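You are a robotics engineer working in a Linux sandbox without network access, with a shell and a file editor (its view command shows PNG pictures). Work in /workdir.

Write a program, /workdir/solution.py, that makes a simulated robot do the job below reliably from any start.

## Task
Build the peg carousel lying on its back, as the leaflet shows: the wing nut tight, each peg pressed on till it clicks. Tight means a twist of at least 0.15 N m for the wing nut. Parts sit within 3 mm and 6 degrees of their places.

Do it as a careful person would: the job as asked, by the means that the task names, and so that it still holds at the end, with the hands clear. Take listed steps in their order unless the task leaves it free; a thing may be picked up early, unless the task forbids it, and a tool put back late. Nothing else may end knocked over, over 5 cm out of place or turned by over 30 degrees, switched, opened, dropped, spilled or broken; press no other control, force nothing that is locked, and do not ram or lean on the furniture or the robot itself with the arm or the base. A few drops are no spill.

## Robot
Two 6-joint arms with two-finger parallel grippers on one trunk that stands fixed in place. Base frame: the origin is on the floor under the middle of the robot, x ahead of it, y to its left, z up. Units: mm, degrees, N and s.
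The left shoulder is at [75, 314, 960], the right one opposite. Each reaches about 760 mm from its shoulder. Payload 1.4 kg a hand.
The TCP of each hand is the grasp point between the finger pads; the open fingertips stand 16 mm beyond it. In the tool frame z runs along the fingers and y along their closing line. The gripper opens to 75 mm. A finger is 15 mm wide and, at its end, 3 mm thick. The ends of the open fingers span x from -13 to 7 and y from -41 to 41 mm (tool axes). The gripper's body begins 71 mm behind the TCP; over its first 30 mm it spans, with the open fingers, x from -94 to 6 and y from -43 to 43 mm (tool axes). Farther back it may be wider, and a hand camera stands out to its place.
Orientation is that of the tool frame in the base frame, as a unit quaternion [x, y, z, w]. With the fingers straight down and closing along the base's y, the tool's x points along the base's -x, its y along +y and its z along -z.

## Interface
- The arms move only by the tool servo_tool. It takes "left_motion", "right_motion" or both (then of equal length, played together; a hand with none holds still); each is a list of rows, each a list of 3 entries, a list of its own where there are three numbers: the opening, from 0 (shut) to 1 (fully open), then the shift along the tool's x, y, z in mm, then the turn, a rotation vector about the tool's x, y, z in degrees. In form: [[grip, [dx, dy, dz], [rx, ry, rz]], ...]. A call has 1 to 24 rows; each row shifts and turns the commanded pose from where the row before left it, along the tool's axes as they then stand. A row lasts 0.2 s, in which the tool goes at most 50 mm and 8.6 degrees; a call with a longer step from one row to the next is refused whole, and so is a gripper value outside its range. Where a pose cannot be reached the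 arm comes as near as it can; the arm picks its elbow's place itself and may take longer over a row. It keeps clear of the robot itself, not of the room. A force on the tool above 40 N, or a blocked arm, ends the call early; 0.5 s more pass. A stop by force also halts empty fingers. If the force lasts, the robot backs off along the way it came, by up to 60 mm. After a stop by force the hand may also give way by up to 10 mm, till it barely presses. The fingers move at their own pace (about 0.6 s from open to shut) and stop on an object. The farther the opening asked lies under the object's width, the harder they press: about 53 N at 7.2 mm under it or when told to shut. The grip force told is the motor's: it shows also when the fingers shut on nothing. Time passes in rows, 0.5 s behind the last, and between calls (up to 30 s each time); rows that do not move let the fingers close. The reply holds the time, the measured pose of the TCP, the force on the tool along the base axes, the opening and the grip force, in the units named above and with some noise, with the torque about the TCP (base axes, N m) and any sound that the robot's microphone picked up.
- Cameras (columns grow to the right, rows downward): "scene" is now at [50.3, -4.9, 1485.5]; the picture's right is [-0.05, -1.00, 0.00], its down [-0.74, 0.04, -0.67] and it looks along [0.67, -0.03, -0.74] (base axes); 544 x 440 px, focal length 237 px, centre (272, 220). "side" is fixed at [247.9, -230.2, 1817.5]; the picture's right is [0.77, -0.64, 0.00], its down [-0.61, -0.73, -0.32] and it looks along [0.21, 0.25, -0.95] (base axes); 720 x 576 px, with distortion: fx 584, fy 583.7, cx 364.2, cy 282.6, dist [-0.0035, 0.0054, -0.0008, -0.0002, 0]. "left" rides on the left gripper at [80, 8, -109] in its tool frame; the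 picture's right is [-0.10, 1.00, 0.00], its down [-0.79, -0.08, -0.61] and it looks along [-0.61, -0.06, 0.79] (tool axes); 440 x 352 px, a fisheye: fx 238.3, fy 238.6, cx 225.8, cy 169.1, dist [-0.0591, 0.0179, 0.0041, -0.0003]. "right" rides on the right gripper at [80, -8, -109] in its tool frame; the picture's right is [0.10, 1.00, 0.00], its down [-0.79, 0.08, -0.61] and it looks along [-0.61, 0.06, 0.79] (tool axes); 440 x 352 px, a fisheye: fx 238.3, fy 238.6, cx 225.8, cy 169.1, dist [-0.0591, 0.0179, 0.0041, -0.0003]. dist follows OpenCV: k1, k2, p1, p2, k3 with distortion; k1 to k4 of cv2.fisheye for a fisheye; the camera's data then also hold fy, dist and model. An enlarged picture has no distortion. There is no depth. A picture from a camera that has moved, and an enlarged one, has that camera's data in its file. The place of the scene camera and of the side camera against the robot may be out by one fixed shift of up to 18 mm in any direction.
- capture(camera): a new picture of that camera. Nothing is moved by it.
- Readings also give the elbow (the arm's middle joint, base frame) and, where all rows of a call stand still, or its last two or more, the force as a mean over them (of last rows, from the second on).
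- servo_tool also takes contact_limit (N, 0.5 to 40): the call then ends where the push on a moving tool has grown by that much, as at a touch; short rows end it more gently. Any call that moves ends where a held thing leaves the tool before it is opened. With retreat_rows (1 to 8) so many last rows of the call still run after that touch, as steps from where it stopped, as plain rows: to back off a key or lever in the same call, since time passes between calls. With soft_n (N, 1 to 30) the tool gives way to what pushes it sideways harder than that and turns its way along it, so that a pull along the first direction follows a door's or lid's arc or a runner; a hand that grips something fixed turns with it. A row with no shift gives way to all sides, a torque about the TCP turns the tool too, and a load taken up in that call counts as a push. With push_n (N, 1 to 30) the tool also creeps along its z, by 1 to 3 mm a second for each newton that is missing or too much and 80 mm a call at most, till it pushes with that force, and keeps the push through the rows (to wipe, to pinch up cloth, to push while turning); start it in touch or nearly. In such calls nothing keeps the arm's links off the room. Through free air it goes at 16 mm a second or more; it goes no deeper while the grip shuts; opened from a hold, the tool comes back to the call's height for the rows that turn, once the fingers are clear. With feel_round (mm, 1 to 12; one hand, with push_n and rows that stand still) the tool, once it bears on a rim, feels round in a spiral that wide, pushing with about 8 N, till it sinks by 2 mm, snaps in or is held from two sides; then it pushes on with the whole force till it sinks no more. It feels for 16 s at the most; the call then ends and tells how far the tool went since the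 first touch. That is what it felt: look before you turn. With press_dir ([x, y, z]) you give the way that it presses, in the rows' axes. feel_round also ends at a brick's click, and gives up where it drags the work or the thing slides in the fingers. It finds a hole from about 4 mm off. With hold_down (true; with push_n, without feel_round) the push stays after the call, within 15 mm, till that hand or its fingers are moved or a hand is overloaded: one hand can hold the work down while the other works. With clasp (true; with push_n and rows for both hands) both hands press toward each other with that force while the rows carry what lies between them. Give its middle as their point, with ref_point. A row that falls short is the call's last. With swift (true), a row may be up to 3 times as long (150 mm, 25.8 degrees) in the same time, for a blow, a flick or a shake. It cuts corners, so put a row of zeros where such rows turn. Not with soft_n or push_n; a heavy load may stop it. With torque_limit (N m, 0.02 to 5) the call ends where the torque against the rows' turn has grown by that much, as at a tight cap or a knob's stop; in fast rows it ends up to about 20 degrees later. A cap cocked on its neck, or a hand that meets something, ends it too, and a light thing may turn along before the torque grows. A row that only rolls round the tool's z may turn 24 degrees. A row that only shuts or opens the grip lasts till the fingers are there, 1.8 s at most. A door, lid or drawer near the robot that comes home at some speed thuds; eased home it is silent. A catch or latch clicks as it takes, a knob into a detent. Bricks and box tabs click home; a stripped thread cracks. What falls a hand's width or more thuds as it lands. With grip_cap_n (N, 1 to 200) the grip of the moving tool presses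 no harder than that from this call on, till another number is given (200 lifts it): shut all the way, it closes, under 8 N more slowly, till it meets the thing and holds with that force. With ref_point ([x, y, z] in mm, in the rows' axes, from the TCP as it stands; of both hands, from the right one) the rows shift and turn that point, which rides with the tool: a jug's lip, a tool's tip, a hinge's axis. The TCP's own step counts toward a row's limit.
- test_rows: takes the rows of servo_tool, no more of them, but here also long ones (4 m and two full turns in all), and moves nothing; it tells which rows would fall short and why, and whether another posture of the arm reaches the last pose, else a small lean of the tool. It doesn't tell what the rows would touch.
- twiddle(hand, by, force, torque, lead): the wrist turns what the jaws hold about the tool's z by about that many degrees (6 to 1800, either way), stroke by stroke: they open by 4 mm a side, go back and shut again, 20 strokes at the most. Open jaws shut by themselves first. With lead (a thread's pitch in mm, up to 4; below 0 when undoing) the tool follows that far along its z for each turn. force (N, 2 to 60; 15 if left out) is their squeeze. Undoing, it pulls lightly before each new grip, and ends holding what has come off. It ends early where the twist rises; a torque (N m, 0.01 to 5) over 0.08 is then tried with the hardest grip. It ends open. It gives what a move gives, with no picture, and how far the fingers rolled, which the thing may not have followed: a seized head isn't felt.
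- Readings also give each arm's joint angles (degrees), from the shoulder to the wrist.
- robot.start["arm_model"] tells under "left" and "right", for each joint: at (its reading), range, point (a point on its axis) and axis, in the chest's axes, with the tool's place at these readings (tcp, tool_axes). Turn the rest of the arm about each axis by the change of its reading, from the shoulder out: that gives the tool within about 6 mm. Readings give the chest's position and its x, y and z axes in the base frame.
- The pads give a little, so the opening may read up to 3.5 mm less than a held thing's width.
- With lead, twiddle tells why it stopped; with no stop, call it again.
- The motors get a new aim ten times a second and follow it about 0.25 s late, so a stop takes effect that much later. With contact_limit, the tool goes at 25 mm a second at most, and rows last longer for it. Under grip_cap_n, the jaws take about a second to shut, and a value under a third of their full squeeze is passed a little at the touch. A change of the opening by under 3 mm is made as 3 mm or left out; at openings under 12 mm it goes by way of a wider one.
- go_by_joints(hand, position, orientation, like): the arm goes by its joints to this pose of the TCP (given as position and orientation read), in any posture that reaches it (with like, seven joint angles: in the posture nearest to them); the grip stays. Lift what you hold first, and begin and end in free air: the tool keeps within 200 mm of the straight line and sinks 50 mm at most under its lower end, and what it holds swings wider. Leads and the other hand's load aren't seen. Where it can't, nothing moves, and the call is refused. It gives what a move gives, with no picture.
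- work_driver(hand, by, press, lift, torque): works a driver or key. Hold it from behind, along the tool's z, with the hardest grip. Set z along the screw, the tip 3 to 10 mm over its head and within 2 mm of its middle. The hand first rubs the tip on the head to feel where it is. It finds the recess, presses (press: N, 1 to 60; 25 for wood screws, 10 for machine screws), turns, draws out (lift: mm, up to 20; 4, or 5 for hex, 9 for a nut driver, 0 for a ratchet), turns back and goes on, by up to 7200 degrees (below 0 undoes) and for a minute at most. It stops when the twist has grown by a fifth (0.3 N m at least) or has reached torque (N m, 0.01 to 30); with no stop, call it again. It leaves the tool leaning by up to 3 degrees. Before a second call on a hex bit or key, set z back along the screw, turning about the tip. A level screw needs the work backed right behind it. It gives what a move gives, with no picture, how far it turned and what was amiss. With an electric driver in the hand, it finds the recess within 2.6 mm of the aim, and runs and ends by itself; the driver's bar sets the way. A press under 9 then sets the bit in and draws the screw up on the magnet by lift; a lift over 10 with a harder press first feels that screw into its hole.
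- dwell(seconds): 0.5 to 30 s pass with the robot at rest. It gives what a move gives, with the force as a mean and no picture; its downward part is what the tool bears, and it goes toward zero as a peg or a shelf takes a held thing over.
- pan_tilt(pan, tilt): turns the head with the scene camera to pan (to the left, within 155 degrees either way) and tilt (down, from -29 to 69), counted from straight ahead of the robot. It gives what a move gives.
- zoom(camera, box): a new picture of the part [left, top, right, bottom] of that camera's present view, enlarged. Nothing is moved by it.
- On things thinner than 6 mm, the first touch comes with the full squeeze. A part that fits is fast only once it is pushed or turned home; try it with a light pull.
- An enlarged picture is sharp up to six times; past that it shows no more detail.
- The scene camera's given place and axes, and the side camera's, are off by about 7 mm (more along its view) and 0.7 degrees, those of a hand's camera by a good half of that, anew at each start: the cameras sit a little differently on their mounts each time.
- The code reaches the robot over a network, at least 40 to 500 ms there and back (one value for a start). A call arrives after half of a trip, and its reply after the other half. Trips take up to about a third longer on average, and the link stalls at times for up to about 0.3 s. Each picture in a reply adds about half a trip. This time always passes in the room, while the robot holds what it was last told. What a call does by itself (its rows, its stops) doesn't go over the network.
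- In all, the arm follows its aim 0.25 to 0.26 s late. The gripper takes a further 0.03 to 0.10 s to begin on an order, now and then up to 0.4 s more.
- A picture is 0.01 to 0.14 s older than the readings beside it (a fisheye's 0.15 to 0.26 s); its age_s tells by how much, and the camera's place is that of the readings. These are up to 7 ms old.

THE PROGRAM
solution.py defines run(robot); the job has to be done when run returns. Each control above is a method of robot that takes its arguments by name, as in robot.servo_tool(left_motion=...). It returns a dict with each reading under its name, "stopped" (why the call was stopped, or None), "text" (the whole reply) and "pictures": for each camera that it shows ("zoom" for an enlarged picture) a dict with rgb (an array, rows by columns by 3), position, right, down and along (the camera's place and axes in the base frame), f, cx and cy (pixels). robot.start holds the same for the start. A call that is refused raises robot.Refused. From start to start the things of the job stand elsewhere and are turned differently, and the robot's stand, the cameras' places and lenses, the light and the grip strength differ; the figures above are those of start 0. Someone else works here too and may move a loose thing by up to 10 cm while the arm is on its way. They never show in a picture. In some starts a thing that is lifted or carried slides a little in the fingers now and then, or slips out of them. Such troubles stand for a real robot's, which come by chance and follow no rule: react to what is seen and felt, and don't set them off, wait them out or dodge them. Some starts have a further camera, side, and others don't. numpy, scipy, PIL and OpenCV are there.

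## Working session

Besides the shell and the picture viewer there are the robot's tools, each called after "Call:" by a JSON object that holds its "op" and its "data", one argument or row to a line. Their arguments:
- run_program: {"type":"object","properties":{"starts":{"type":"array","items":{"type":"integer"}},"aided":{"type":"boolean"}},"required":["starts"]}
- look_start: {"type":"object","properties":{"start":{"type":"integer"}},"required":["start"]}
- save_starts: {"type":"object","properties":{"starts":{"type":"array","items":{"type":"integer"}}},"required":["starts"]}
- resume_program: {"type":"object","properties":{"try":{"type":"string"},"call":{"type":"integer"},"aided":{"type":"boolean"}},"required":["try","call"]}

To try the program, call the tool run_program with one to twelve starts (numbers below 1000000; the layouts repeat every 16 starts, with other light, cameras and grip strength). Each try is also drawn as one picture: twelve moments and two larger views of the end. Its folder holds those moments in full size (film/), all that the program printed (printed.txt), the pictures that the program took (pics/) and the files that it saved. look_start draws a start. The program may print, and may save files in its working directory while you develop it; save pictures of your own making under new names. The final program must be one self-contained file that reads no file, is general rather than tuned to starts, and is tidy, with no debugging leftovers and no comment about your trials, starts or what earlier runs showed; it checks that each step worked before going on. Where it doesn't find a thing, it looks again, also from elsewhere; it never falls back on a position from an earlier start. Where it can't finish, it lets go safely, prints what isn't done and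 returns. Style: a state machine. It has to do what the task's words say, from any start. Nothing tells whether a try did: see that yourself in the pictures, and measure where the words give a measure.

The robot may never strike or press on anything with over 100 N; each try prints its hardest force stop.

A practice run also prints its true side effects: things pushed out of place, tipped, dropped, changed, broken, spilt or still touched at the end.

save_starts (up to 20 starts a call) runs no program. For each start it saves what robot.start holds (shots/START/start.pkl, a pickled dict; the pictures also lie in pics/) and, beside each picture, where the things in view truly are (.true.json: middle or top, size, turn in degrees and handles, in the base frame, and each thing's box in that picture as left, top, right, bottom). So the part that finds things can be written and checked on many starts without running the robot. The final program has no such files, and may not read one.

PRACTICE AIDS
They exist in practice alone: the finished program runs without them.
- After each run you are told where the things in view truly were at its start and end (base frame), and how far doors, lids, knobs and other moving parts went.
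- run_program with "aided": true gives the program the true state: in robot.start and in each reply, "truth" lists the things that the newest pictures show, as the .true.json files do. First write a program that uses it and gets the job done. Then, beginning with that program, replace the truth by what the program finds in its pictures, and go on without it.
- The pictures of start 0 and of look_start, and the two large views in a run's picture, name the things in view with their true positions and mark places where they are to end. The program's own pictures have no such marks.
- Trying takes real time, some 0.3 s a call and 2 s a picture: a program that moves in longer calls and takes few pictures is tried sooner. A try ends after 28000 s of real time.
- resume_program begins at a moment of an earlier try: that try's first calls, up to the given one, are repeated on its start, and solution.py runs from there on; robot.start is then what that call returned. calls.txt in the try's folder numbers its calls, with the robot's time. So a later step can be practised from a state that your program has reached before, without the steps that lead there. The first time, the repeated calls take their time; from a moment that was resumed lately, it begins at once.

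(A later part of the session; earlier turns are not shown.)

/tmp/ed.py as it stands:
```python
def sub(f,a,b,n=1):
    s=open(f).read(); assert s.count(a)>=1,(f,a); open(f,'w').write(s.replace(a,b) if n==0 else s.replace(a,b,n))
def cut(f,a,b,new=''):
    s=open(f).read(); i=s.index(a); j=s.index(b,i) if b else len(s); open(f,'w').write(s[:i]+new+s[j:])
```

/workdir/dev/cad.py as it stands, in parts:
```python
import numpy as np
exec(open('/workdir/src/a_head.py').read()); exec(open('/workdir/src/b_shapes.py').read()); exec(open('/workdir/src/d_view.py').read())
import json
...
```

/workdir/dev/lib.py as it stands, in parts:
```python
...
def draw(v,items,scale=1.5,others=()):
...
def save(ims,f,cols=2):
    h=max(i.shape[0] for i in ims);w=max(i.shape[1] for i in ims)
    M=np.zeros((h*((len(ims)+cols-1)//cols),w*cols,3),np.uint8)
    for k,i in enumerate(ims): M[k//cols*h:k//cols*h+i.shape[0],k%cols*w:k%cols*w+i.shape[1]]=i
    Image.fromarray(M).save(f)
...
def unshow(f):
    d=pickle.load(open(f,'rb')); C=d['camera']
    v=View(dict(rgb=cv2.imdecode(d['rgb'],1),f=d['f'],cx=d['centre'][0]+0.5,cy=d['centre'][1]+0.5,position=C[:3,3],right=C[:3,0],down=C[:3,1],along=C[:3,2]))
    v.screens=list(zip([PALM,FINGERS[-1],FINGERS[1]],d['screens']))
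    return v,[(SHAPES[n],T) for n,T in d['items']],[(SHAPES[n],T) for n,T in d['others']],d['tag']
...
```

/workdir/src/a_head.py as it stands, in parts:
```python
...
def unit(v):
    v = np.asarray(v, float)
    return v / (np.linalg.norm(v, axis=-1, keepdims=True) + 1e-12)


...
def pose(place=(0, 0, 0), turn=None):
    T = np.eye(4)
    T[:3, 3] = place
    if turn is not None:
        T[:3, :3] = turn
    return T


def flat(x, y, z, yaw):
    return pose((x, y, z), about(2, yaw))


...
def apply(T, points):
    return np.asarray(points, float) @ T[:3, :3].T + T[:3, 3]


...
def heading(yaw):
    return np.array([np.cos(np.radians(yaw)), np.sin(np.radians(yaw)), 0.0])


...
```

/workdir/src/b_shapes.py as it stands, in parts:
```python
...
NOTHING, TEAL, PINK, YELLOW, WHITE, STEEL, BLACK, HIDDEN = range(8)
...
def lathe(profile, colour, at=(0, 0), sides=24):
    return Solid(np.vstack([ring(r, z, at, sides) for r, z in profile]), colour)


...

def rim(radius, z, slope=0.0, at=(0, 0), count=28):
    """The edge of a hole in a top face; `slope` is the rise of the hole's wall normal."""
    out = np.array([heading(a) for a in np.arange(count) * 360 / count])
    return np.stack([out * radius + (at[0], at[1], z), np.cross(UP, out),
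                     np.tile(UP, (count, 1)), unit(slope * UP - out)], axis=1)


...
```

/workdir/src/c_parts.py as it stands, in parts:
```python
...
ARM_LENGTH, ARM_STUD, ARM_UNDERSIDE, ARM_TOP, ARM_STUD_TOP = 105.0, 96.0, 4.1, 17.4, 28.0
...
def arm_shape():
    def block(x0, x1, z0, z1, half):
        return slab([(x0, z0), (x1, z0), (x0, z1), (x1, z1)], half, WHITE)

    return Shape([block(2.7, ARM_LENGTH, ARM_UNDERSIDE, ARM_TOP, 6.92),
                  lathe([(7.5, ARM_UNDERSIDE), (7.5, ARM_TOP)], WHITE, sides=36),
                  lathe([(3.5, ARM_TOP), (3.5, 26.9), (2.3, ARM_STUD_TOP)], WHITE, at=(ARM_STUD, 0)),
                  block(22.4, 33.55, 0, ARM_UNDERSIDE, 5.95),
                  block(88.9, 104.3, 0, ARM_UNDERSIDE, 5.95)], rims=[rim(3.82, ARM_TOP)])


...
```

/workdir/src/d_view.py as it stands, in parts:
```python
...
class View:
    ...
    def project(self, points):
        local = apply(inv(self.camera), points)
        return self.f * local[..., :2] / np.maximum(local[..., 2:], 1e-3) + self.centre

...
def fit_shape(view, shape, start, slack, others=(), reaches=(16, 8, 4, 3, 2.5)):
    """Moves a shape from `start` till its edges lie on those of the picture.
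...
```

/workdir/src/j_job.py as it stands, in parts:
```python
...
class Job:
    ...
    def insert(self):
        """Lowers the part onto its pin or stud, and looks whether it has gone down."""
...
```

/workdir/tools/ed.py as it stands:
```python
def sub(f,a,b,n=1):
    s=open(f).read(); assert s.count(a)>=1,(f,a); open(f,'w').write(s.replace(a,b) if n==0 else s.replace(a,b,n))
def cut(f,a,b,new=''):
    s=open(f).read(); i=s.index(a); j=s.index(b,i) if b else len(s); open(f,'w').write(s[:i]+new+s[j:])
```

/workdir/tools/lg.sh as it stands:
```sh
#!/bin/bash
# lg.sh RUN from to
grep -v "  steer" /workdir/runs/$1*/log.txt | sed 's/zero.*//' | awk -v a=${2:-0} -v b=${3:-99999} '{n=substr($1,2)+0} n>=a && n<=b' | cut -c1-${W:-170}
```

View /workdir/v/a.png

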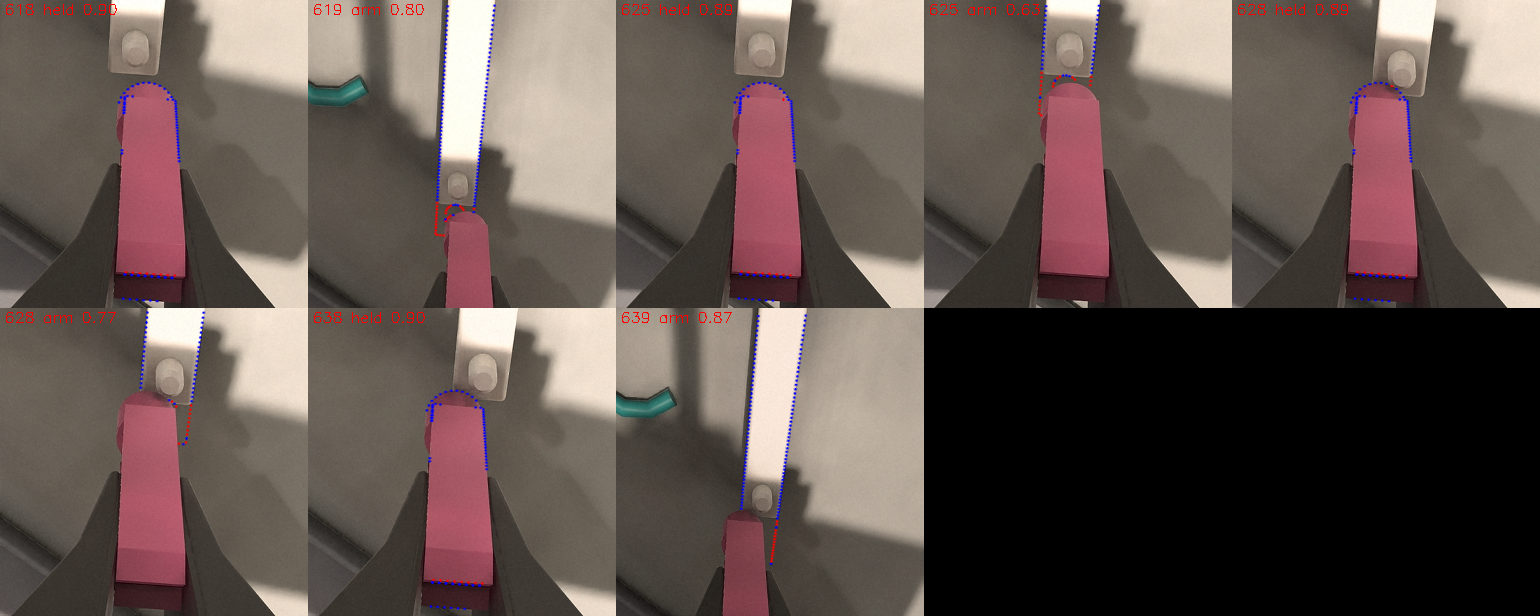

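```bash
cd /workdir && cat > dev/t_arm.py <<'E'
import sys; sys.path.insert(0,'/workdir/dev')
from lib import *
import glob,re
def samples(pat,firsts=True):
    for r in sorted(glob.glob(pat)):
        L=open(r+'/log.txt').read().split('\n'); state=''
        for i,line in enumerate(L):
            if 'STATE' in line: state=line.split()[-1]
            m=re.match(r'\[(\d+)\] arm fit (\S+) (\d+) \[(.*?)\] (\S+)',line)
            if not m or (state=='carry')!=firsts or state not in('carry','align'): continue
            m2=re.match(r'.*off \[(.*?)\].*TRUE \[(.*?)\]',L[i+1])
            if not m2: continue
            n=int(m[1]); u=[u for f in sorted(glob.glob(f'{r}/dbg_{n:04d}_*')) for u in [unshow(f)] if u[3].startswith('arm')][0]
            yield r[-2:],n,u,float(m[2]),int(m[3]),np.array(m[4].split(),float),float(m[5]),np.array(m2[1].split(),float),np.array(m2[2].split(),float)
if __name__=='__main__':
    ims=[]
    for r,n,(v,items,others,tag),sh,cnt,d,dy,off,true in samples('runs/033_*'):
        A=items[0][1]; peg=others[0][1]; cam=apply(inv(A),v.camera[:3,3])-(96,0,28)
        o=apply(inv(A),peg[:3,3])-(96,0,ARM_TOP); s=np.sign(o[:2]@off[:2]); e=o-true*(s,s,1)
        print(r,n,sh,cnt,'moved',d,'cam az %4.0f el %2.0f'%(np.degrees(np.arctan2(cam[1],cam[0])),np.degrees(np.arctan2(np.hypot(*cam[:2]),cam[2]))),'err',e,'resid',(e-cam*e[2]/cam[2])[:2])
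E
python dev/t_arm.py
```

```text
50 578 0.9 197 moved [-1.   0.9] cam az -174 el 24 err [-2.   0.2  1.9] resid [-1.2  0.2]
50 613 0.66 167 moved [9.4 5.5] cam az -171 el 26 err [-10.6   1.6  -1.8] resid [-11.5   1.5]
50 665 0.71 160 moved [9.6 0.4] cam az -172 el 27 err [-10.3   1.7  -1.7] resid [-11.1   1.6]
50 721 0.73 182 moved [ 9.6 -1.1] cam az -171 el 27 err [-10.2   0.9  -1.8] resid [-11.1   0.8]
50 793 0.67 171 moved [10.7 -0.4] cam az -171 el 26 err [-11.5   0.4  -0.8] resid [-11.8   0.3]
50 835 0.75 192 moved [1.5 5.6] cam az   -1 el 24 err [ 0.2 -0.9 -1.7] resid [ 1.  -0.9]
50 893 0.95 135 moved [13.8  3.7] cam az -175 el 33 err [-14.1  -1.9  -1.1] resid [-14.8  -2. ]
50 953 0.91 134 moved [13.9  1.9] cam az -173 el 34 err [-12.8  -0.8  -0.9] resid [-13.4  -0.8]
50 1029 0.94 134 moved [14.4  0.7] cam az -175 el 33 err [-15.6  -1.4  -0.7] resid [-16.1  -1.5]
50 1084 0.8 203 moved [0.6 5.4] cam az -173 el 30 err [ 2.3 -1.5 -3. ] resid [ 0.5 -1.7]
50 1133 0.72 170 moved [1.4 6.4] cam az    1 el 24 err [ 0.1  0.8 -1.1] resid [0.6 0.8]
51 557 0.89 140 moved [9.7 2.7] cam az -172 el 26 err [-13.1  -0.1   3.1] resid [-11.6   0.1]
51 620 0.61 187 moved [-3.2  7.7] cam az   -2 el 24 err [ 2.  -0.6  3.1] resid [ 0.6 -0.6]
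51 656 0.86 145 moved [13.1  2.3] cam az -173 el 26 err [-14.8   0.1  10.8] resid [-9.5  0.7]
51 721 0.75 220 moved [ 5.  10.8] cam az -173 el 33 err [-7.5 -1.2 10.2] resid [-0.8 -0.4]
51 877 0.57 234 moved [11.1  4.4] cam az -174 el 31 err [-11.1  -0.9  18.4] resid [0.1 0.2]
51 996 0.52 233 moved [10.4 -2.7] cam az -175 el 31 err [-9.9 -0.3 17.3] resid [0.3 0.6]
53 676 0.85 193 moved [ 0.6 -2.5] cam az -174 el 25 err [-1.5  0.4  2.9] resid [-0.2  0.6]
53 715 0.81 202 moved [-1.2  5.5] cam az -173 el 24 err [ 1.1 -0.3 -2.4] resid [-0.  -0.4]
53 756 0.68 177 moved [0.9 5.7] cam az   -2 el 24 err [-0.5  0.5 -3. ] resid [0.8 0.4]
53 813 0.81 178 moved [16.7  1.9] cam az -176 el 37 err [-16.7  -1.5   5.3] resid [-12.7  -1.2]
53 877 0.79 226 moved [ 5.6 -1. ] cam az -174 el 35 err [-4.5 -0.4  6.7] resid [0.2 0. ]
53 980 0.8 188 moved [0.4 2.9] cam az -176 el 30 err [-1.1 -0.3  5.3] resid [ 1.9 -0.1]
53 1027 0.89 189 moved [ 5.7 -2.9] cam az -176 el 37 err [-4.2 -0.6  6.5] resid [ 0.6 -0.3]
53 1088 0.58 77 moved [-4.7  1.8] cam az    2 el 25 err [ 6.1  1.1 -2.3] resid [7.2 1.1]
54 1027 0.71 171 moved [1.1 4.9] cam az   -1 el 25 err [-1.1  0.8 -1.1] resid [-0.6  0.8]
54 1070 0.91 133 moved [8.8 3.4] cam az -176 el 28 err [-10.2  -0.6  -0.6] resid [-10.5  -0.6]
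54 1113 0.69 181 moved [0.2 3.8] cam az   -1 el 25 err [ 0.2 -0.  -2.3] resid [ 1.3 -0. ]
54 1151 0.8 210 moved [-1.1  3. ] cam az -178 el 35 err [-0.7 -0.4 -0.3] resid [-0.9 -0.4]
54 1204 0.83 149 moved [10.3  2.9] cam az -175 el 28 err [-10.4   0.7  -0.8] resid [-10.9   0.7]
54 1260 0.9 144 moved [11.1 -3.4] cam az -177 el 27 err [-12.3   0.2   2.9] resid [-10.9   0.3]
54 1357 0.87 152 moved [13.9 -4.1] cam az -176 el 26 err [-14.5  -0.1   7. ] resid [-11.1   0.2]
54 1435 0.94 144 moved [14.8 -4.5] cam az -176 el 28 err [-14.1   0.1   7.5] resid [-10.2   0.4]
55 684 0.94 133 moved [11.   1.6] cam az -172 el 27 err [-9.9  0.6 -0.7] resid [-10.3   0.6]
55 745 0.98 128 moved [11.3  5.9] cam az -172 el 27 err [-11.7   0.4  -0.1] resid [-11.7   0.4]
56 584 0.57 157 moved [1.2 4. ] cam az    1 el 23 err [-0.2  0.2 -0.8] resid [0.1 0.2]
56 624 0.55 157 moved [0.9 3.9] cam az    0 el 24 err [-0.3 -1.  -1.7] resid [ 0.5 -1. ]
56 661 0.58 69 moved [-6.9  1.5] cam az    1 el 26 err [ 6.8  0.2 -1.2] resid [7.3 0.2]
56 723 0.8 178 moved [-0.4 -0.9] cam az -175 el 30 err [ 0.9  0.1 -2.8] resid [-0.7  0. ]
56 836 1.0 118 moved [ 5.6 -1.6] cam az -176 el 26 err [-3.5 -1.3  0.6] resid [-3.2 -1.2]
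56 941 0.72 80 moved [-11.9  -0.8] cam az    5 el 27 err [12.6 -0.7  1.7] resid [11.8 -0.8]
58 609 0.95 131 moved [10.1 -1. ] cam az -177 el 24 err [-11.6   0.1  -1.7] resid [-12.3   0. ]
58 680 0.94 137 moved [ 9.1 -7.3] cam az -177 el 23 err [-11.3  -0.3   4.8] resid [-9.2 -0.2]
58 779 0.89 143 moved [10.7 -8.5] cam az -180 el 24 err [-11.3  -0.5  10.1] resid [-6.8 -0.5]
58 869 0.58 144 moved [ 9.5 -7.8] cam az -178 el 23 err [-10.6  -0.7  16.2] resid [-3.6 -0.5]
60 696 0.71 160 moved [9.7 7. ] cam az -171 el 26 err [-11.8   1.    0.2] resid [-11.7   1. ]
60 838 0.75 138 moved [11.9  2.5] cam az -172 el 26 err [-14.3   0.1   4.5] resid [-12.1   0.4]
60 1038 0.7 142 moved [15.3  3.3] cam az -171 el 26 err [-15.   -0.9  10.2] resid [-10.   -0.1]
61 616 0.81 154 moved [7.7 2.3] cam az -176 el 26 err [-10.8   1.3  -2.3] resid [-11.9   1.2]
61 708 0.79 164 moved [10.6 -4.7] cam az -177 el 26 err [-13.8   0.8   4.7] resid [-11.5   1. ]
63 676 0.95 135 moved [6.5 4.2] cam az -177 el 25 err [-5.6  0.8  1.6] resid [-4.8  0.8]
63 750 0.85 150 moved [ 9.8 -1.8] cam az -178 el 24 err [-10.3   0.2  11.1] resid [-5.2  0.4]
63 934 0.57 156 moved [14.7 11.1] cam az -177 el 25 err [-15.    0.9  22.3] resid [-4.6  1.4]
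```

```bash
cd /workdir && cat > dev/t_arm2.py <<'E'
from t_arm import *
ims=[]
for r,n,(v,items,others,tag),sh,cnt,d,dy,off,true in samples('runs/033_*'):
    A=items[0][1]; peg=others[0][1]
    if abs(A[2,3]-740)>3.5: continue
    G=A@pose((96,0,17))@inv(flat(*d,0,dy))@pose((-96,0,-17))
    fits=[fit_shape(v,ARM,G@flat(0,0,0,s),(2,2,0.1,0.1,0.1,2),others,(12,8,5,3,2.5)) for s in (-6,-3,0,3,6)]
    f=max(fits,key=lambda f:f.count*(2*f.share-1)); A=f.T
    cam=apply(inv(A),v.camera[:3,3])-(96,0,28)
    o=apply(inv(A),peg[:3,3])-(96,0,ARM_TOP); o0=apply(inv(items[0][1]),peg[:3,3])-(96,0,ARM_TOP); s=np.sign(o0[:2]@off[:2]); e=o-true*(s,s,1)
    print(r,n,'%.2f'%f.share,f.count,'moved',(inv(G@pose((96,0,17)))@A@pose((96,0,17)))[:2,3],'az %4.0f'%(np.degrees(np.arctan2(cam[1],cam[0]))),'ez %.1f'%e[2],'resid',(e-cam*e[2]/cam[2])[:2])
    if (r,n) in (('56',584),('56',661),('58',609),('50',613)):
        im=draw(v,[(ARM,A)],2.2,others); c=(v.project(apply(A,(96,0,22)))*2.2).astype(int); ims.append(im[max(0,c[1]-200):c[1]+160,max(0,c[0]-150):c[0]+150])
save(ims,'v/a.png',4)
E
cd dev && python - <<'E'
import os; os.chdir('/workdir'); import sys; sys.path.insert(0,'dev'); exec(open('dev/t_arm2.py').read())
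E
```

```text
50 578 0.90 197 moved [-1.   0.9] az -174 ez 1.9 resid [-1.2  0.3]
50 613 0.73 207 moved [-3.3  4.5] az -169 ez -1.8 resid [1.4 1.9]
50 665 0.62 208 moved [-2.4  0.6] az -171 ez -1.7 resid [1.  1.2]
50 721 0.65 208 moved [-2.4 -0.7] az -169 ez -1.9 resid [1.  0.4]
50 793 0.64 206 moved [-1.6 -0.3] az -169 ez -0.8 resid [0.6 0.4]
50 835 0.75 192 moved [1.5 5.6] az   -1 ez -1.6 resid [ 1.  -0.9]
50 893 0.74 212 moved [-0.   3.4] az -174 ez -1.1 resid [-0.9 -2. ]
50 953 0.73 209 moved [0.9 1.9] az -173 ez -0.9 resid [-0.3 -0.8]
50 1029 0.75 212 moved [-1.1  0.8] az -174 ez -0.7 resid [-0.5 -1.5]
50 1084 0.80 203 moved [0.6 5.4] az -173 ez -3.0 resid [ 0.5 -1.7]
50 1133 0.72 170 moved [1.4 6.4] az    1 ez -1.2 resid [0.6 0.7]
51 557 0.67 210 moved [-2.5  2.6] az -171 ez 3.1 resid [0.4 0.1]
53 676 0.84 197 moved [ 0.6 -2.5] az -174 ez 2.9 resid [-0.1  0.6]
53 715 0.81 202 moved [-1.2  5.5] az -172 ez -2.4 resid [-0.  -0.4]
53 756 0.69 177 moved [0.8 5.7] az   -2 ez -2.8 resid [0.8 0.4]
53 813 0.79 222 moved [3.6 1.7] az -176 ez 5.3 resid [ 0.  -1.2]
53 877 0.68 218 moved [ 1.1 -0.8] az -174 ez 6.7 resid [4.5 0. ]
53 980 0.83 175 moved [2.3 3. ] az -176 ez 5.2 resid [ 0.  -0.1]
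53 1027 0.71 205 moved [ 0.5 -2.8] az -176 ez 6.4 resid [ 5.6 -0.3]
53 1088 0.64 126 moved [0.9 2. ] az    3 ez -2.2 resid [1.5 1.2]
54 1027 0.71 171 moved [1.1 4.9] az   -1 ez -1.2 resid [-0.6  0.8]
54 1070 0.74 202 moved [-3.4  2.7] az -175 ez -0.6 resid [ 1.7 -0.6]
54 1113 0.69 181 moved [0.2 3.8] az   -1 ez -2.3 resid [ 1.3 -0. ]
54 1151 0.80 210 moved [-1.1  3. ] az -178 ez -0.4 resid [-0.9 -0.3]
54 1204 0.72 203 moved [-2.1  2.2] az -174 ez -0.8 resid [1.6 0.7]
55 684 0.71 201 moved [1. 2.] az -171 ez -0.8 resid [-0.2  0.6]
55 745 0.70 196 moved [0.5 5.9] az -171 ez -0.1 resid [-0.9  0.4]
56 584 0.57 157 moved [1.2 4. ] az    1 ez -0.8 resid [0.1 0.2]
56 624 0.55 157 moved [0.9 3.9] az    0 ez -1.7 resid [ 0.5 -1. ]
56 661 0.61 113 moved [-0.9  1.8] az    3 ez -1.3 resid [1.4 0.4]
56 723 0.80 178 moved [-0.4 -0.9] az -175 ez -2.8 resid [-0.7  0. ]
56 836 0.85 155 moved [-0.5 -1.6] az -176 ez 0.6 resid [ 2.9 -1.2]
58 609 0.76 195 moved [-2.1 -1.6] az -177 ez -1.7 resid [-0.   0.1]
60 696 0.63 208 moved [-2.6  6.5] az -169 ez 0.2 resid [0.6 1. ]
61 616 0.71 189 moved [1.  1.9] az -176 ez -2.3 resid [-5.2  1.2]
63 676 0.72 185 moved [-1.2  3.8] az -176 ez 1.6 resid [2.9 0.8]
```

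View /workdir/v/a.png

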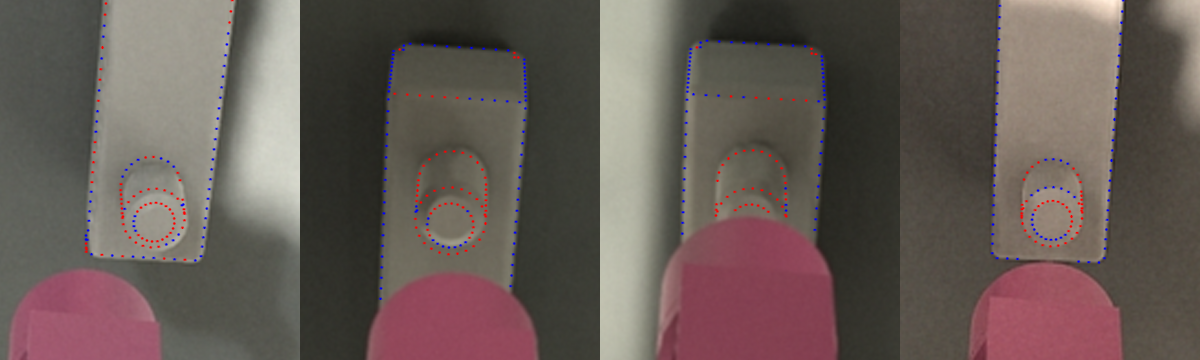

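```bash
cd /workdir && python - <<'E'
import sys; sys.path.insert(0,'tools')
from ed import *
sub('src/b_shapes.py','''def rim(radius, z, slope=0.0, at=(0, 0), count=28):
    """The edge of a hole in a top face; `slope` is the rise of the hole's wall normal."""
    out = np.array([heading(a) for a in np.arange(count) * 360 / count])
    return np.stack([out * radius + (at[0], at[1], z), np.cross(UP, out),
                     np.tile(UP, (count, 1)), unit(slope * UP - out)], axis=1)''','''def rim(radius, z, slope=0.0, at=(0, 0), wall=-1, count=28):
    """The round edge of a light top face: its wall faces in (-1) or out (1), and up by `slope`."""
    out = np.array([heading(a) for a in np.arange(count) * 360 / count])
    return np.stack([out * radius + (at[0], at[1], z), np.cross(UP, out),
                     np.tile(UP, (count, 1)), unit(slope * UP + wall * out)], axis=1)''')
sub('src/c_parts.py','''                  lathe([(3.5, ARM_TOP), (3.5, 26.9), (2.3, ARM_STUD_TOP)], WHITE, at=(ARM_STUD, 0)),
''','')
sub('src/c_parts.py','''5.95)], rims=[rim(3.82, ARM_TOP)])''','''5.95)],
                 rims=[rim(3.82, ARM_TOP), rim(2.9, 27.7, at=(ARM_STUD, 0), wall=1, count=36)],
                 mute=[lathe([(3.5, ARM_TOP), (3.5, 26.9), (2.3, ARM_STUD_TOP)], WHITE, at=(ARM_STUD, 0))])''')
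sub('dev/t_arm2.py',"if (r,n) in (('56',584),('56',661),('58',609),('50',613)):","if (r,n) in (('56',584),('56',836),('58',609),('50',613),('50',578),('53',676),('53',877),('54',1027),('55',684),('60',696),('61',616),('63',676)):")
sub('dev/t_arm2.py',"max(0,c[1]-200):c[1]+160,max(0,c[0]-150):c[0]+150","max(0,c[1]-150):c[1]+130,max(0,c[0]-110):c[0]+110"); sub('dev/t_arm2.py',"png',4","png',6")
E
PYTHONPATH=dev python dev/t_arm2.py | cut -c1-12,45- | paste - - 
```

```text
Traceback (most recent call last):
  File "/workdir/dev/t_arm2.py", line 1, in <module>
    from t_arm import *
  File "/workdir/dev/t_arm.py", line 2, in <module>
    from lib import *
  File "/workdir/dev/lib.py", line 4, in <module>
    for _f in sorted(_g.glob('/workdir/src/[a-y]_*.py')): exec(compile(open(_f).read(),_f,'exec'))
                                                          ~~~~^^^^^^^^^^^^^^^^^^^^^^^^^^^^^^^^^^^^
  File "/workdir/src/a_head.py", line 3, in <module>
    import cv2
ModuleNotFoundError: No module named 'cv2'
```

View /workdir/v/a.png

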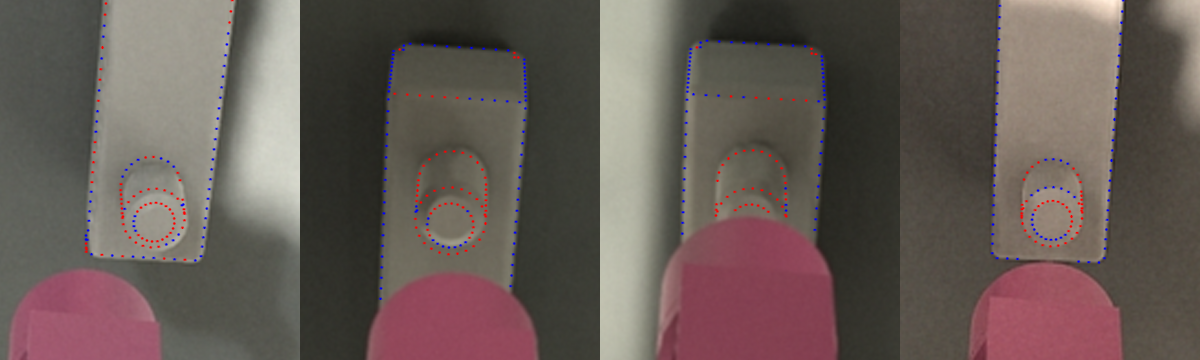

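```bash
cd /workdir && python dev/t_arm2.py | cut -c1-12,45- | paste - - 
```

```text
50 578 0.89  1.9 resid [-0.1  0.2]	50 613 0.87  -1.8 resid [1.4 1.9]
50 665 0.88  -1.7 resid [1.4 1.6]	50 721 0.75  -1.8 resid [0.8 0.3]
50 793 0.70  -0.8 resid [1.  0.8]	50 835 0.67 1.7 resid [ 1.9 -0.9]
50 893 0.84 1.2 resid [-1.8 -2. ]	50 953 0.79 0.9 resid [-1.4 -0.9]
50 1029 0.90-0.7 resid [-6.8 -1.5]	50 1084 0.88-3.0 resid [ 0.7 -1.7]
50 1133 0.80-1.2 resid [1.4 0.8]	51 557 0.86  3.0 resid [0.7 0.1]
53 676 0.91  2.8 resid [0.7 0.6]	53 715 0.86  -2.4 resid [ 0.7 -0.4]
53 756 0.70  -2.9 resid [1.7 0.5]	53 813 0.88 .3 resid [ 0.2 -1.2]
53 877 0.83  6.7 resid [5.9 0. ]	53 980 0.93 .2 resid [ 1.2 -0.1]
53 1027 0.84z 6.4 resid [ 6.7 -0.3]	53 1088 0.632.3 resid [2.4 1.2]
54 1027 0.81z -1.1 resid [0.5 0.8]	54 1070 0.87z -0.6 resid [ 1.5 -0.6]
54 1113 0.65-2.3 resid [ 1.3 -0. ]	54 1151 0.80z -0.3 resid [-1.9 -0.4]
54 1204 0.83z -0.8 resid [2.2 0.7]	55 684 0.89 8 resid [0.8 0.6]
55 745 0.88  -0.1 resid [0.1 0.4]	56 584 0.73 0.9 resid [0.2 0.2]
56 624 0.58 1.7 resid [ 1.4 -1. ]	56 661 0.78 -1.3 resid [1.3 0.4]
56 723 0.92  -2.8 resid [0.3 0. ]	56 836 0.96  0.6 resid [ 3.8 -1.2]
58 609 0.86  -1.7 resid [-0.5  0.1]	60 696 0.81  0.2 resid [0.7 1. ]
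61 616 0.80  -2.3 resid [-1.   1.2]	63 676 0.87  1.6 resid [2.2 0.8]
```

View /workdir/v/a.png

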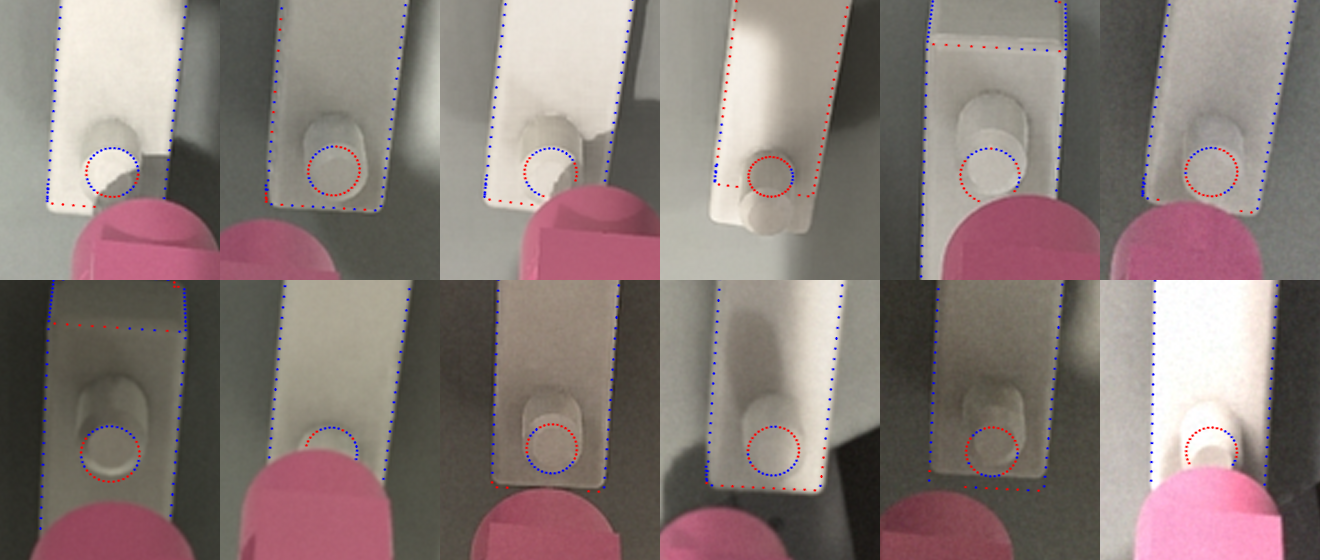

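```bash
cd /workdir && for r in 50 53 54 56; do echo -n "$r: "; grep -E "snapped|feel" runs/033_start$r/log.txt | sed -E 's/^\[[0-9]+\] //; s/snapped \[.* ([-0-9.]+) *\] \[.*/S\1/; s/feel ([-0-9.]+) arm height ([0-9.]+)/f(\2)/' | tr '\n' ' '; echo; done; grep -h "TROUBLE" runs/033_start*/log.txt | wc -l; grep "TROUBLE" runs/033_start*/log.txt | grep -v "an arm is not" | sed 's/runs.033_start//; s/.log.txt//; s/TROUBLE//' | cut -c1-60 | paste - - ; grep -h "plan disc" runs/033_start48/log.txt | head -5; W=200 tools/lg.sh 033_start48 400 440 | cut -c1-150
```

```text
50: S2.4 S-1.1 S-1.1 S-1. S-2.7 S-0.4 
53: S2.9 S-2.2 f(736.62) S0.5 S5.2 f(742.17) S1.2 f(739.17) S1.3 
54: S-1.2 S-1.3 S-2.6 S-0.1 f(736.30) f(731.59) 
56: S-1.4 S-2.9 S-2.2 f(737.12) S-0.2 f(736.30) f(736.38) S-0.1 S0.4 
48
50:[935]  the peg will not line up	50:[985]  the peg will not line up
52:[148]  a part is not where it was seen before	52:[168]  a part is not where it was seen before
52:[188]  a part is not where it was seen before	52:[208]  a part is not where it was seen before
53:[19]  a part is not where it was seen before	53:[458]  a part is not where it was seen before
53:[644]  a part is not where it was seen before	54:[105]  the hub is not where it was seen before
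54:[415]  the arm will not go down	55:[329]  a part is not where it was seen before
55:[394]  a part is not where it was seen before	55:[480]  a part is not where it was seen before
56:[260]  a part is not where it was seen before	58:[15]  a part is not where it was seen before
60:[818]  the peg will not line up	60:[966]  the peg will not line up
60:[1004]  a part is not where it was seen before	61:[336]  a part is not where it was seen before
61:[455]  a part is not where it was seen before	61:[764]  the peg will not go down
63:[889]  the peg will not go down	
[270] plan disc [0.4] [440.8  55.5] 90.91 site [444.  51.] 78.76 edge 330.54
[278] plan disc [1.4] [450.8  59.8] 87.38 site [444.  51.] 107.53 edge 330.54
[285] plan disc [1.4] [442.4  58.4] 91.05 site [444.  51.] 79.93 edge 330.54
[298] plan disc [1.4] [443.7  55. ] 91.78 site [444.  51.] 42.15 edge 330.54
[305] plan disc [1.4] [453.   57.6] 88.03 site [444.  51.] 86.81 edge 330.54
[401] reset [ 0.  -0.   0.1 -0.   0.   0. ] 655.50
[403] sight 0.75 548 raw [8.1 1.3 0.1] now [8.1 1.2] -3.88 
[403] STATE plan
[403] plan disc [1.4] [453.1  58.5] 88.11 site [444.  51.] 96.82 edge 330.54
[405] STATE locate
[408] reset [-0.1  0.1 -0.2  0.2 -0.1 -0.2] 671.80
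[410] sight 0.60 588 raw [-8.4 -0.8 -0.1] now [-8.4 -0.8] 4.05 
[410] STATE plan
[410] plan disc [1.4] [444.6  57.6] 92.17 site [444.  51.] 72.68 edge 330.54
[412] STATE locate
[415] reset [ 0.1 -0.   0.   0.   0.1  0. ] 687.80
[417] sight 0.75 550 raw [8.3 1.  0.1] now [8.3 1. ] -4.12 
[417] STATE plan
[417] plan disc [1.4] [453.   58.7] 88.05 site [444.  51.] 98.68 edge 330.54
[419] STATE locate
[422] reset [-0.1 -0.   0.1 -0.  -0.  -0.1] 704.20
[424] sight 0.61 588 raw [-7.9 -1.7  0.2] now [-7.9 -1.7] 4.05 
[424] STATE plan
[424] plan disc [1.4] [445.  57.] 92.10 site [444.  51.] 66.27 edge 330.54
[426] STATE locate
[429] reset [ 0.1  0.  -0.   0.   0.1 -0.1] 720.20
[431] sight 0.76 546 raw [8.  1.5 0.1] now [8.  1.5] -3.96 
[431] STATE plan
[431] plan disc [1.4] [453.   58.4] 88.14 site [444.  51.] 96.33 edge 330.54
[433] STATE locate
[436] reset [-0.  -0.1  0.1 -0.  -0.  -0. ] 736.50
[438] sight 0.60 587 raw [-8.4 -1.1  0.2] now [-8.3 -1.1] 3.93 
[438] STATE plan
[438] plan disc [1.4] [444.7  57.4] 92.07 site [444.  51.] 69.85 edge 330.54
[440] STATE locate
```

```bash
cd /workdir && cat > tools/multi.py <<'E'
import sys,glob; sys.path.insert(0,'/workdir/dev')
from lib import *
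# multi.py RUN start:call ...   (last dbg picture at or before the call)
ims=[]; sc=float([a[2:] for a in sys.argv if a.startswith('-x')][0]) if any(a.startswith('-x') for a in sys.argv) else 0.7
for a in [a for a in sys.argv[2:] if not a.startswith('-')]:
    s,n=a.split(':'); fs=[f for f in sorted(glob.glob(f'/workdir/runs/{sys.argv[1]}_start{s}/dbg_*.pkl')) if int(f.split('dbg_')[1][:4])<=int(n)]
    v,items,others,tag=unshow(fs[-1]); im=draw(v,items,sc,others); cv2.putText(im,f'{a} {tag}',(4,14),0,0.5,(255,0,0),1); ims.append(im)
save(ims,'/workdir/v/a.png',min(len(ims),int(1600/max(i.shape[1] for i in ims))))
E
python tools/multi.py 033 52:148 52:168 53:19 53:458 53:644 55:329 55:394 55:480 56:260 58:15 60:1004 61:336 61:455 54:105; W=130 tools/lg.sh 033_start52 136 148
```

```text
[136] entered [-0.8 -1.1  7. ] [0.  0.2 2. ]
[138] held 0.74 54 [ 0.3 -0.1 -0.2] [ 0.2 -0.6  0. ]
[139] hub fit 0.73 846
[139] measure off [0.4 0.3 2.1] [ 0.3 -0.1  0.8] base 740.68 [0.1 0.7] TRUE [0.6 0.8 1. ] tilt 1 
[139] force [ 3.7 -2.2  1.2]
[139] STATE release
[143] released 0.62 279 [ 0.4  0.8 -1.7] [-1.2  0.7 -1.3]
[143] STATE plan
[143] plan arm [0.1] [441.7 -54.3] -29.84 site [441. -54.] 1.47 edge 326.47
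[143] STATE fetch
[145] reset [-0.   0.9 -1.2  1.  -0.  -0. ] 211.50
[146] sight 0.91 318 raw [ 7.  -0.4 -1.3] now [ 6.9 -0.6] -1.60 
[146] grasp arm [554.5 274.8] 1.92 [ 6. -0.  0.]
[148] TROUBLE a part is not where it was seen before
[148] STATE recover
```

View /workdir/v/a.png

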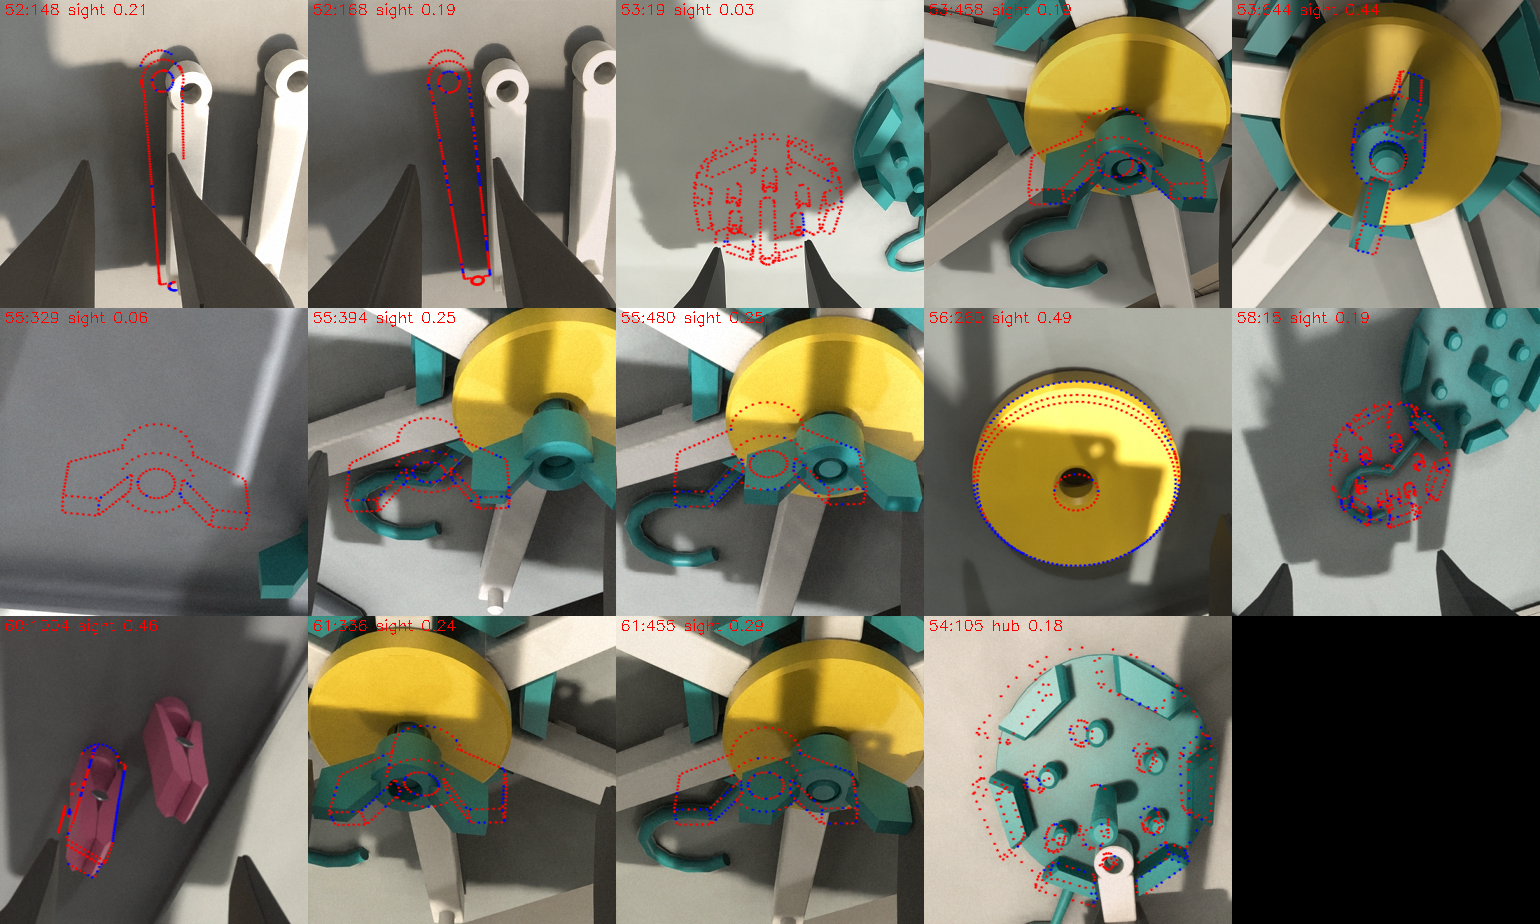

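```bash
cd /workdir && for r in 55 61 53 50; do echo "== $r"; grep -E "stroke|twists" -B3 runs/033_start$r/log.txt | grep -E "stroke|sight|twists|width" | sed -E 's/zero.*//; s/sight [0-9.]+ [0-9]+ raw.*now//; s/^\[[0-9]+\] //' | head -1; awk '/STATE screw/{s=1} /STATE survey/{s=0} s' runs/033_start$r/log.txt | grep -E "sight|grasp error|twists" | sed -E 's/zero.*//; s/sight [0-9.]+ [0-9]+ raw.*now/S/; s/^\[[0-9]+\] //; s/grasp error (\[[^]]*\]).*/G\1/; s/twists.*force/F/' | tr -s ' ' | paste - - - | head -12; done
```

```text
== 55
stroke right [15. -0.  0.] 220
S [ 3.5 -0.8] 0.01 	G[ 1.2 -0.8 0.3]	F [ 1. -1.4 20.5] z 774.75
S [-2.5 -3.8] 0.32 	G[ 0.4 -1.4 -1.2]	F [ 1.1 1.4 18.3] z 774.69
S [-0.1 -1.2] 0.35 	G[-0.8 -0.2 -0.9]	F [ 1.1 1.3 17.4] z 774.22
S [-1.3 -0.9] 0.92 	G[0.5 0.6 1.2]	F [ 0.5 1.6 17.6] z 773.29
S [-1. -2.3] 0.30 	G[ 1. -0.3 0.4]	F [ 0.8 2. 18.7] z 773.07
S [ 2.7 -1.3] 0.23 	G[ 1. -1.2 0.8]	F [-0.2 0.2 18.4] z 771.56
S [-6.9 -1.9] 0.04 	G[ 0.2 -0.7 -0.9]	F [ 2.7 1.7 16.2] z 772.25
S [-0.3 -1.6] 0.16 	G[-0.8 1. 1.1]	F [ 2. 0.3 19.1] z 771.55
S [-2.6 -2.1] 0.47 	G[ 0.4 0.9 -0.1]	F [ 1.3 2.1 17.9] z 771.24
S [-1.7 -2.1] 0.26 	G[0.6 0.7 0.8]	F [ 1. 0.2 17.1] z 770.45
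S [-2.4 -2.4] 1.01 	G[-0.2 0.1 0.3]	F [ 2.5 1.7 19. ] z 769.65
S [-1.1 -2.1] 0.57 	G[-0.1 -0. 0. ]	F [ 2.4 0.9 17.6] z 769.22
== 61
stroke right [15. -0.  0.] 230
S [1.7 0.8] -0.06 	G[-1. 0.8 -0.4]	F [ 0.9 0.2 23.5] z 775.90
S [-1.3 2.3] 0.12 	G[-0.4 0. 0.7]	F [ 0.7 1. 23.3] z 777.29
S [-0.8 -1. ] 0.26 	G[0.3 1.3 1.4]	F [ 0.8 1.2 23.8] z 776.66
S [-0.9 -1.7] -0.21 	G[-0.8 -0. 1.4]	F [ 2.6 2.4 22.4] z 775.88
S [-0.3 -0.5] -0.51 	G[ 0.1 -0.3 -1.8]	F [ 2.8 3.4 23.5] z 775.33
S [-0.1 -0.1] -0.13 	G[0.2 0.2 1.4]	F [ 1.8 3.3 22.7] z 774.68
S [-0.5 -0.3] -0.21 	G[0. 0.1 0.5]	F [ 0.6 1.6 23. ] z 773.80
S [-1.1 2.2] 0.33 	G[ 0.4 0.6 -0.2]	F [ 1. 0.6 22.9] z 772.88
S [-0.7 -0.7] -0.05 	G[ 0.3 -1.1 -0. ]	F [ 2.6 3.6 23.6] z 771.97
S [-1. -2.1] 0.10 	G[ 0. -0.1 1.4]	F [ 3. 2.6 22.3] z 771.50
S [-0.4 -0.8] -0.35 	G[-1.2 -0.1 -1.1]	F [ 1.5 1. 23.2] z 770.93
S [-0.7 -0.5] -0.17 	G[-0.1 1.1 0. ]	F [ 0.8 0.7 22.9] z 770.15
== 53
stroke right [10. -0.  0.] 220
S [1.4 0.8] 0.03 	G[-0.8 0.9 -1.2]	F [ 0.7 0.4 22.2] z 775.56
S [-2.9 1.3] -0.56 	G[1. 0.9 1.6]	F [-1. -0.5 20.9] z 775.95
S [-1.2 -1.7] 0.13 	G[0.8 0.9 0.9]	F [ 1. 2. 21.2] z 775.27
S [-2.2 -1.6] 0.61 	G[0.2 0.6 0.7]	F [ 0.3 0.2 21.5] z 774.31
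S [-1.1 1.3] 0.26 	G[ 0.7 0.1 -0.5]	F [-0.3 0.8 21.6] z 772.98
S [-0.8 -0.4] -0.17 	G[ 0.2 -0.3 -1.1]	F [ 1.1 0.5 21.9] z 772.77
S [-0.6 -0.3] 0.42 	G[-0.2 -1.4 -1.7]	F [ 1.1 1.7 21. ] z 772.02
S [0.5 0.4] 0.59 	G[0.4 0.7 1.1]	F [ 1.3 0.5 22.7] z 771.48
S [-2. -1.6] 0.80 	G[0.6 1.4 1.1]	F [ 2.2 2.3 22. ] z 770.58
S [-2.1 -2.4] 0.41 	G[ 0.9 0.4 -0.1]	F [-1. 0. 21.] z 769.94
S [-1. -0.9] 0.31 	G[-0.3 0.3 -0.5]	F [ 0.5 0.5 20. ] z 769.32
S [-1. -0.2] 0.22 	G[0.6 1. 0.7]	F [ 0.8 0.3 21.4] z 768.45
== 50
stroke right [15. -0.  0.] 210
S [ 0.4 -0.5] -0.05 	G[ 0.6 -0.2 0.1]	F [ 0.5 0.1 23.1] z 774.10
S [-1.8 0.7] -0.37 	G[ 0.2 -1.2 -1.1]	F [ 1. 0.1 22.3] z 774.16
S [0.3 0.1] -0.18 	G[-0.2 -0.5 -1.3]	F [ 1.4 0.2 21.4] z 773.70
S [-0.2 -0.1] 0.03 	G[-0.7 -0.5 -1.2]	F [ 2.5 0. 22.7] z 773.00
S [-0.3 -0.2] -0.29 	G[-0.4 -0.9 0.2]	F [ 0.7 -0.4 21.9] z 772.19
S [ 0.3 -0.2] -0.36 	G[-0.3 1.1 1.6]	F [ 1.9 -0.1 21.5] z 771.38
S [-2. -1.] 0.03 	G[-0.9 -1.4 -1.3]	F [ 1.7 -0.4 21.9] z 770.97
S [0.6 0.1] -0.11 	G[-0.2 0.6 -0.9]	F [ 1.6 0.8 21.7] z 770.24
S [-1.3 -0.5] -0.02 	G[-0.7 -1.1 -1.6]	F [ 1.2 0.1 22. ] z 769.94
S [ 0.7 -0.2] 0.19 	G[-1.5 -1.1 -1.4]	F [ 2. 0.5 22.5] z 769.16
S [-0.1 0.1] 0.12 	G[-0.3 -0. -1.3]	F [ 1.1 -0.3 20.7] z 768.49
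S [-0.5 -0.7] 0.11 	G[-0.5 -1.4 -1.2]	F [ 0.9 0. 20.4] z 767.80
```

```bash
cd /workdir && cat tools/calls.py | head -20; W=170 tools/lg.sh 033_start55 380 394; python tools/calls.py 033_start55 382 394 | cut -c1-200; grep -E "plan (disc|wing|peg)|hub off" runs/033_start55/log.txt | head -8 | cut -c1-150
```

```text
import pickle,sys,glob,numpy as np
np.set_printoptions(precision=2,suppress=True,linewidth=200,sign=' ',floatmode='fixed')
C=pickle.load(open(glob.glob(f'/workdir/runs/{sys.argv[1]}*/calls.pkl')[0],'rb')); lo,hi=int(sys.argv[2]),int(sys.argv[3]); prev={}
for n,side,j,a,F,M,w,z in C:
    if lo<=n<=hi and side in prev: print(n,side[0],'ask',a-prev[side],'off',j-a,'F',F.round(1).tolist())
    prev[side]=j
[382] reset [-0.1 -0.   0.1 -0.  -0.   0.1] 604.60
[383] sight 0.88 201 raw [ 3.5 -0.8  0.1] now [ 3.5 -0.8] 0.01 
[385] grasp error [ 1.2 -0.8  0.3] [ 0.2  0.1 -0.1]
[386] width 41.00
[388] twists [9.] force [ 1.  -1.4 20.5] z 774.75
[390] STATE screw
[393] reset [ 0.   0.  -0.   0.1 -0.1  0. ] 628.30
[394] TROUBLE a part is not where it was seen before
[394] STATE recover
384 r ask [-0.23  0.42  0.08 -0.84 -0.00 -0.36] off [ 0.03  0.37 -0.04  0.11 -0.05  0.07] F [-0.3, 0.0, -1.4]
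385 r ask [ 0.00 -0.37  0.00  0.00  0.00 -0.00] off [ 0.04  0.03  0.04 -0.03  0.02  0.00] F [1.4, 0.3, -1.7]
386 r ask [-0.04 -0.03 -0.04  0.03 -0.02 -0.00] off [ 0.02  0.04  0.07 -0.05  0.02  0.10] F [0.2, 0.1, -0.0]
387 r ask [ 0.00  4.90  3.42  1.46 -0.32  0.02] off [ 0.06 -4.46 -3.17 -1.75  0.23 -0.12] F [-1.3, -1.0, 19.8]
388 r ask [  0.04   6.05   0.50   8.45   2.04  29.93] off [ 0.07 -4.25 -3.38 -0.29  0.50 -0.48] F [1.0, -1.4, 20.5]
389 r ask [ 0.00  0.00  0.00  0.00  0.00  0.00] off [-0.06 -0.40 -0.13  0.21  0.10  0.05] F [-1.6, -2.0, 3.0]
390 r ask [ 0.06  0.40  0.13 -0.21 -0.10 -0.05] off [-0.06 -0.38 -0.22  0.00  0.10 -0.10] F [-0.4, -0.6, 1.1]
391 r ask [ -0.99  -4.84   5.74 -15.24 -18.02 -94.95] off [ 0.40  0.88 -0.19 -0.23  0.58  1.73] F [1.0, 2.6, -1.0]
392 r ask [ -0.54   4.07  -6.60  18.66 -12.69 -87.91] off [ 0.03  0.04  0.18  0.10 -0.50  0.48] F [0.5, -0.1, -0.3]
[32] hub off target [ 2.1 -3.9] -0.24
[191] hub off target [5.1 4.9] -0.17
[269] plan disc [0.] [ 313.8 -117.6] 69.41 site [ 321. -123.] 33.82 edge 183.39
[277] plan disc [0.] [ 312.1 -109.1] 67.79 site [ 321. -123.] 94.26 edge 183.39
[293] hub off target [2.2 3.2] 0.51
[293] plan disc [0.] [ 318.9 -119.8] 68.30 site [ 321. -123.] 18.82 edge 183.39
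[323] plan wing nut [1.] [ 316.3 -121.9] 68.24 site [ 321. -123.] 4.60 edge 183.30
[338] plan wing nut [1.] [ 318.2 -117.9] 72.49 site [ 321. -117.] 1.91 edge 182.00
```

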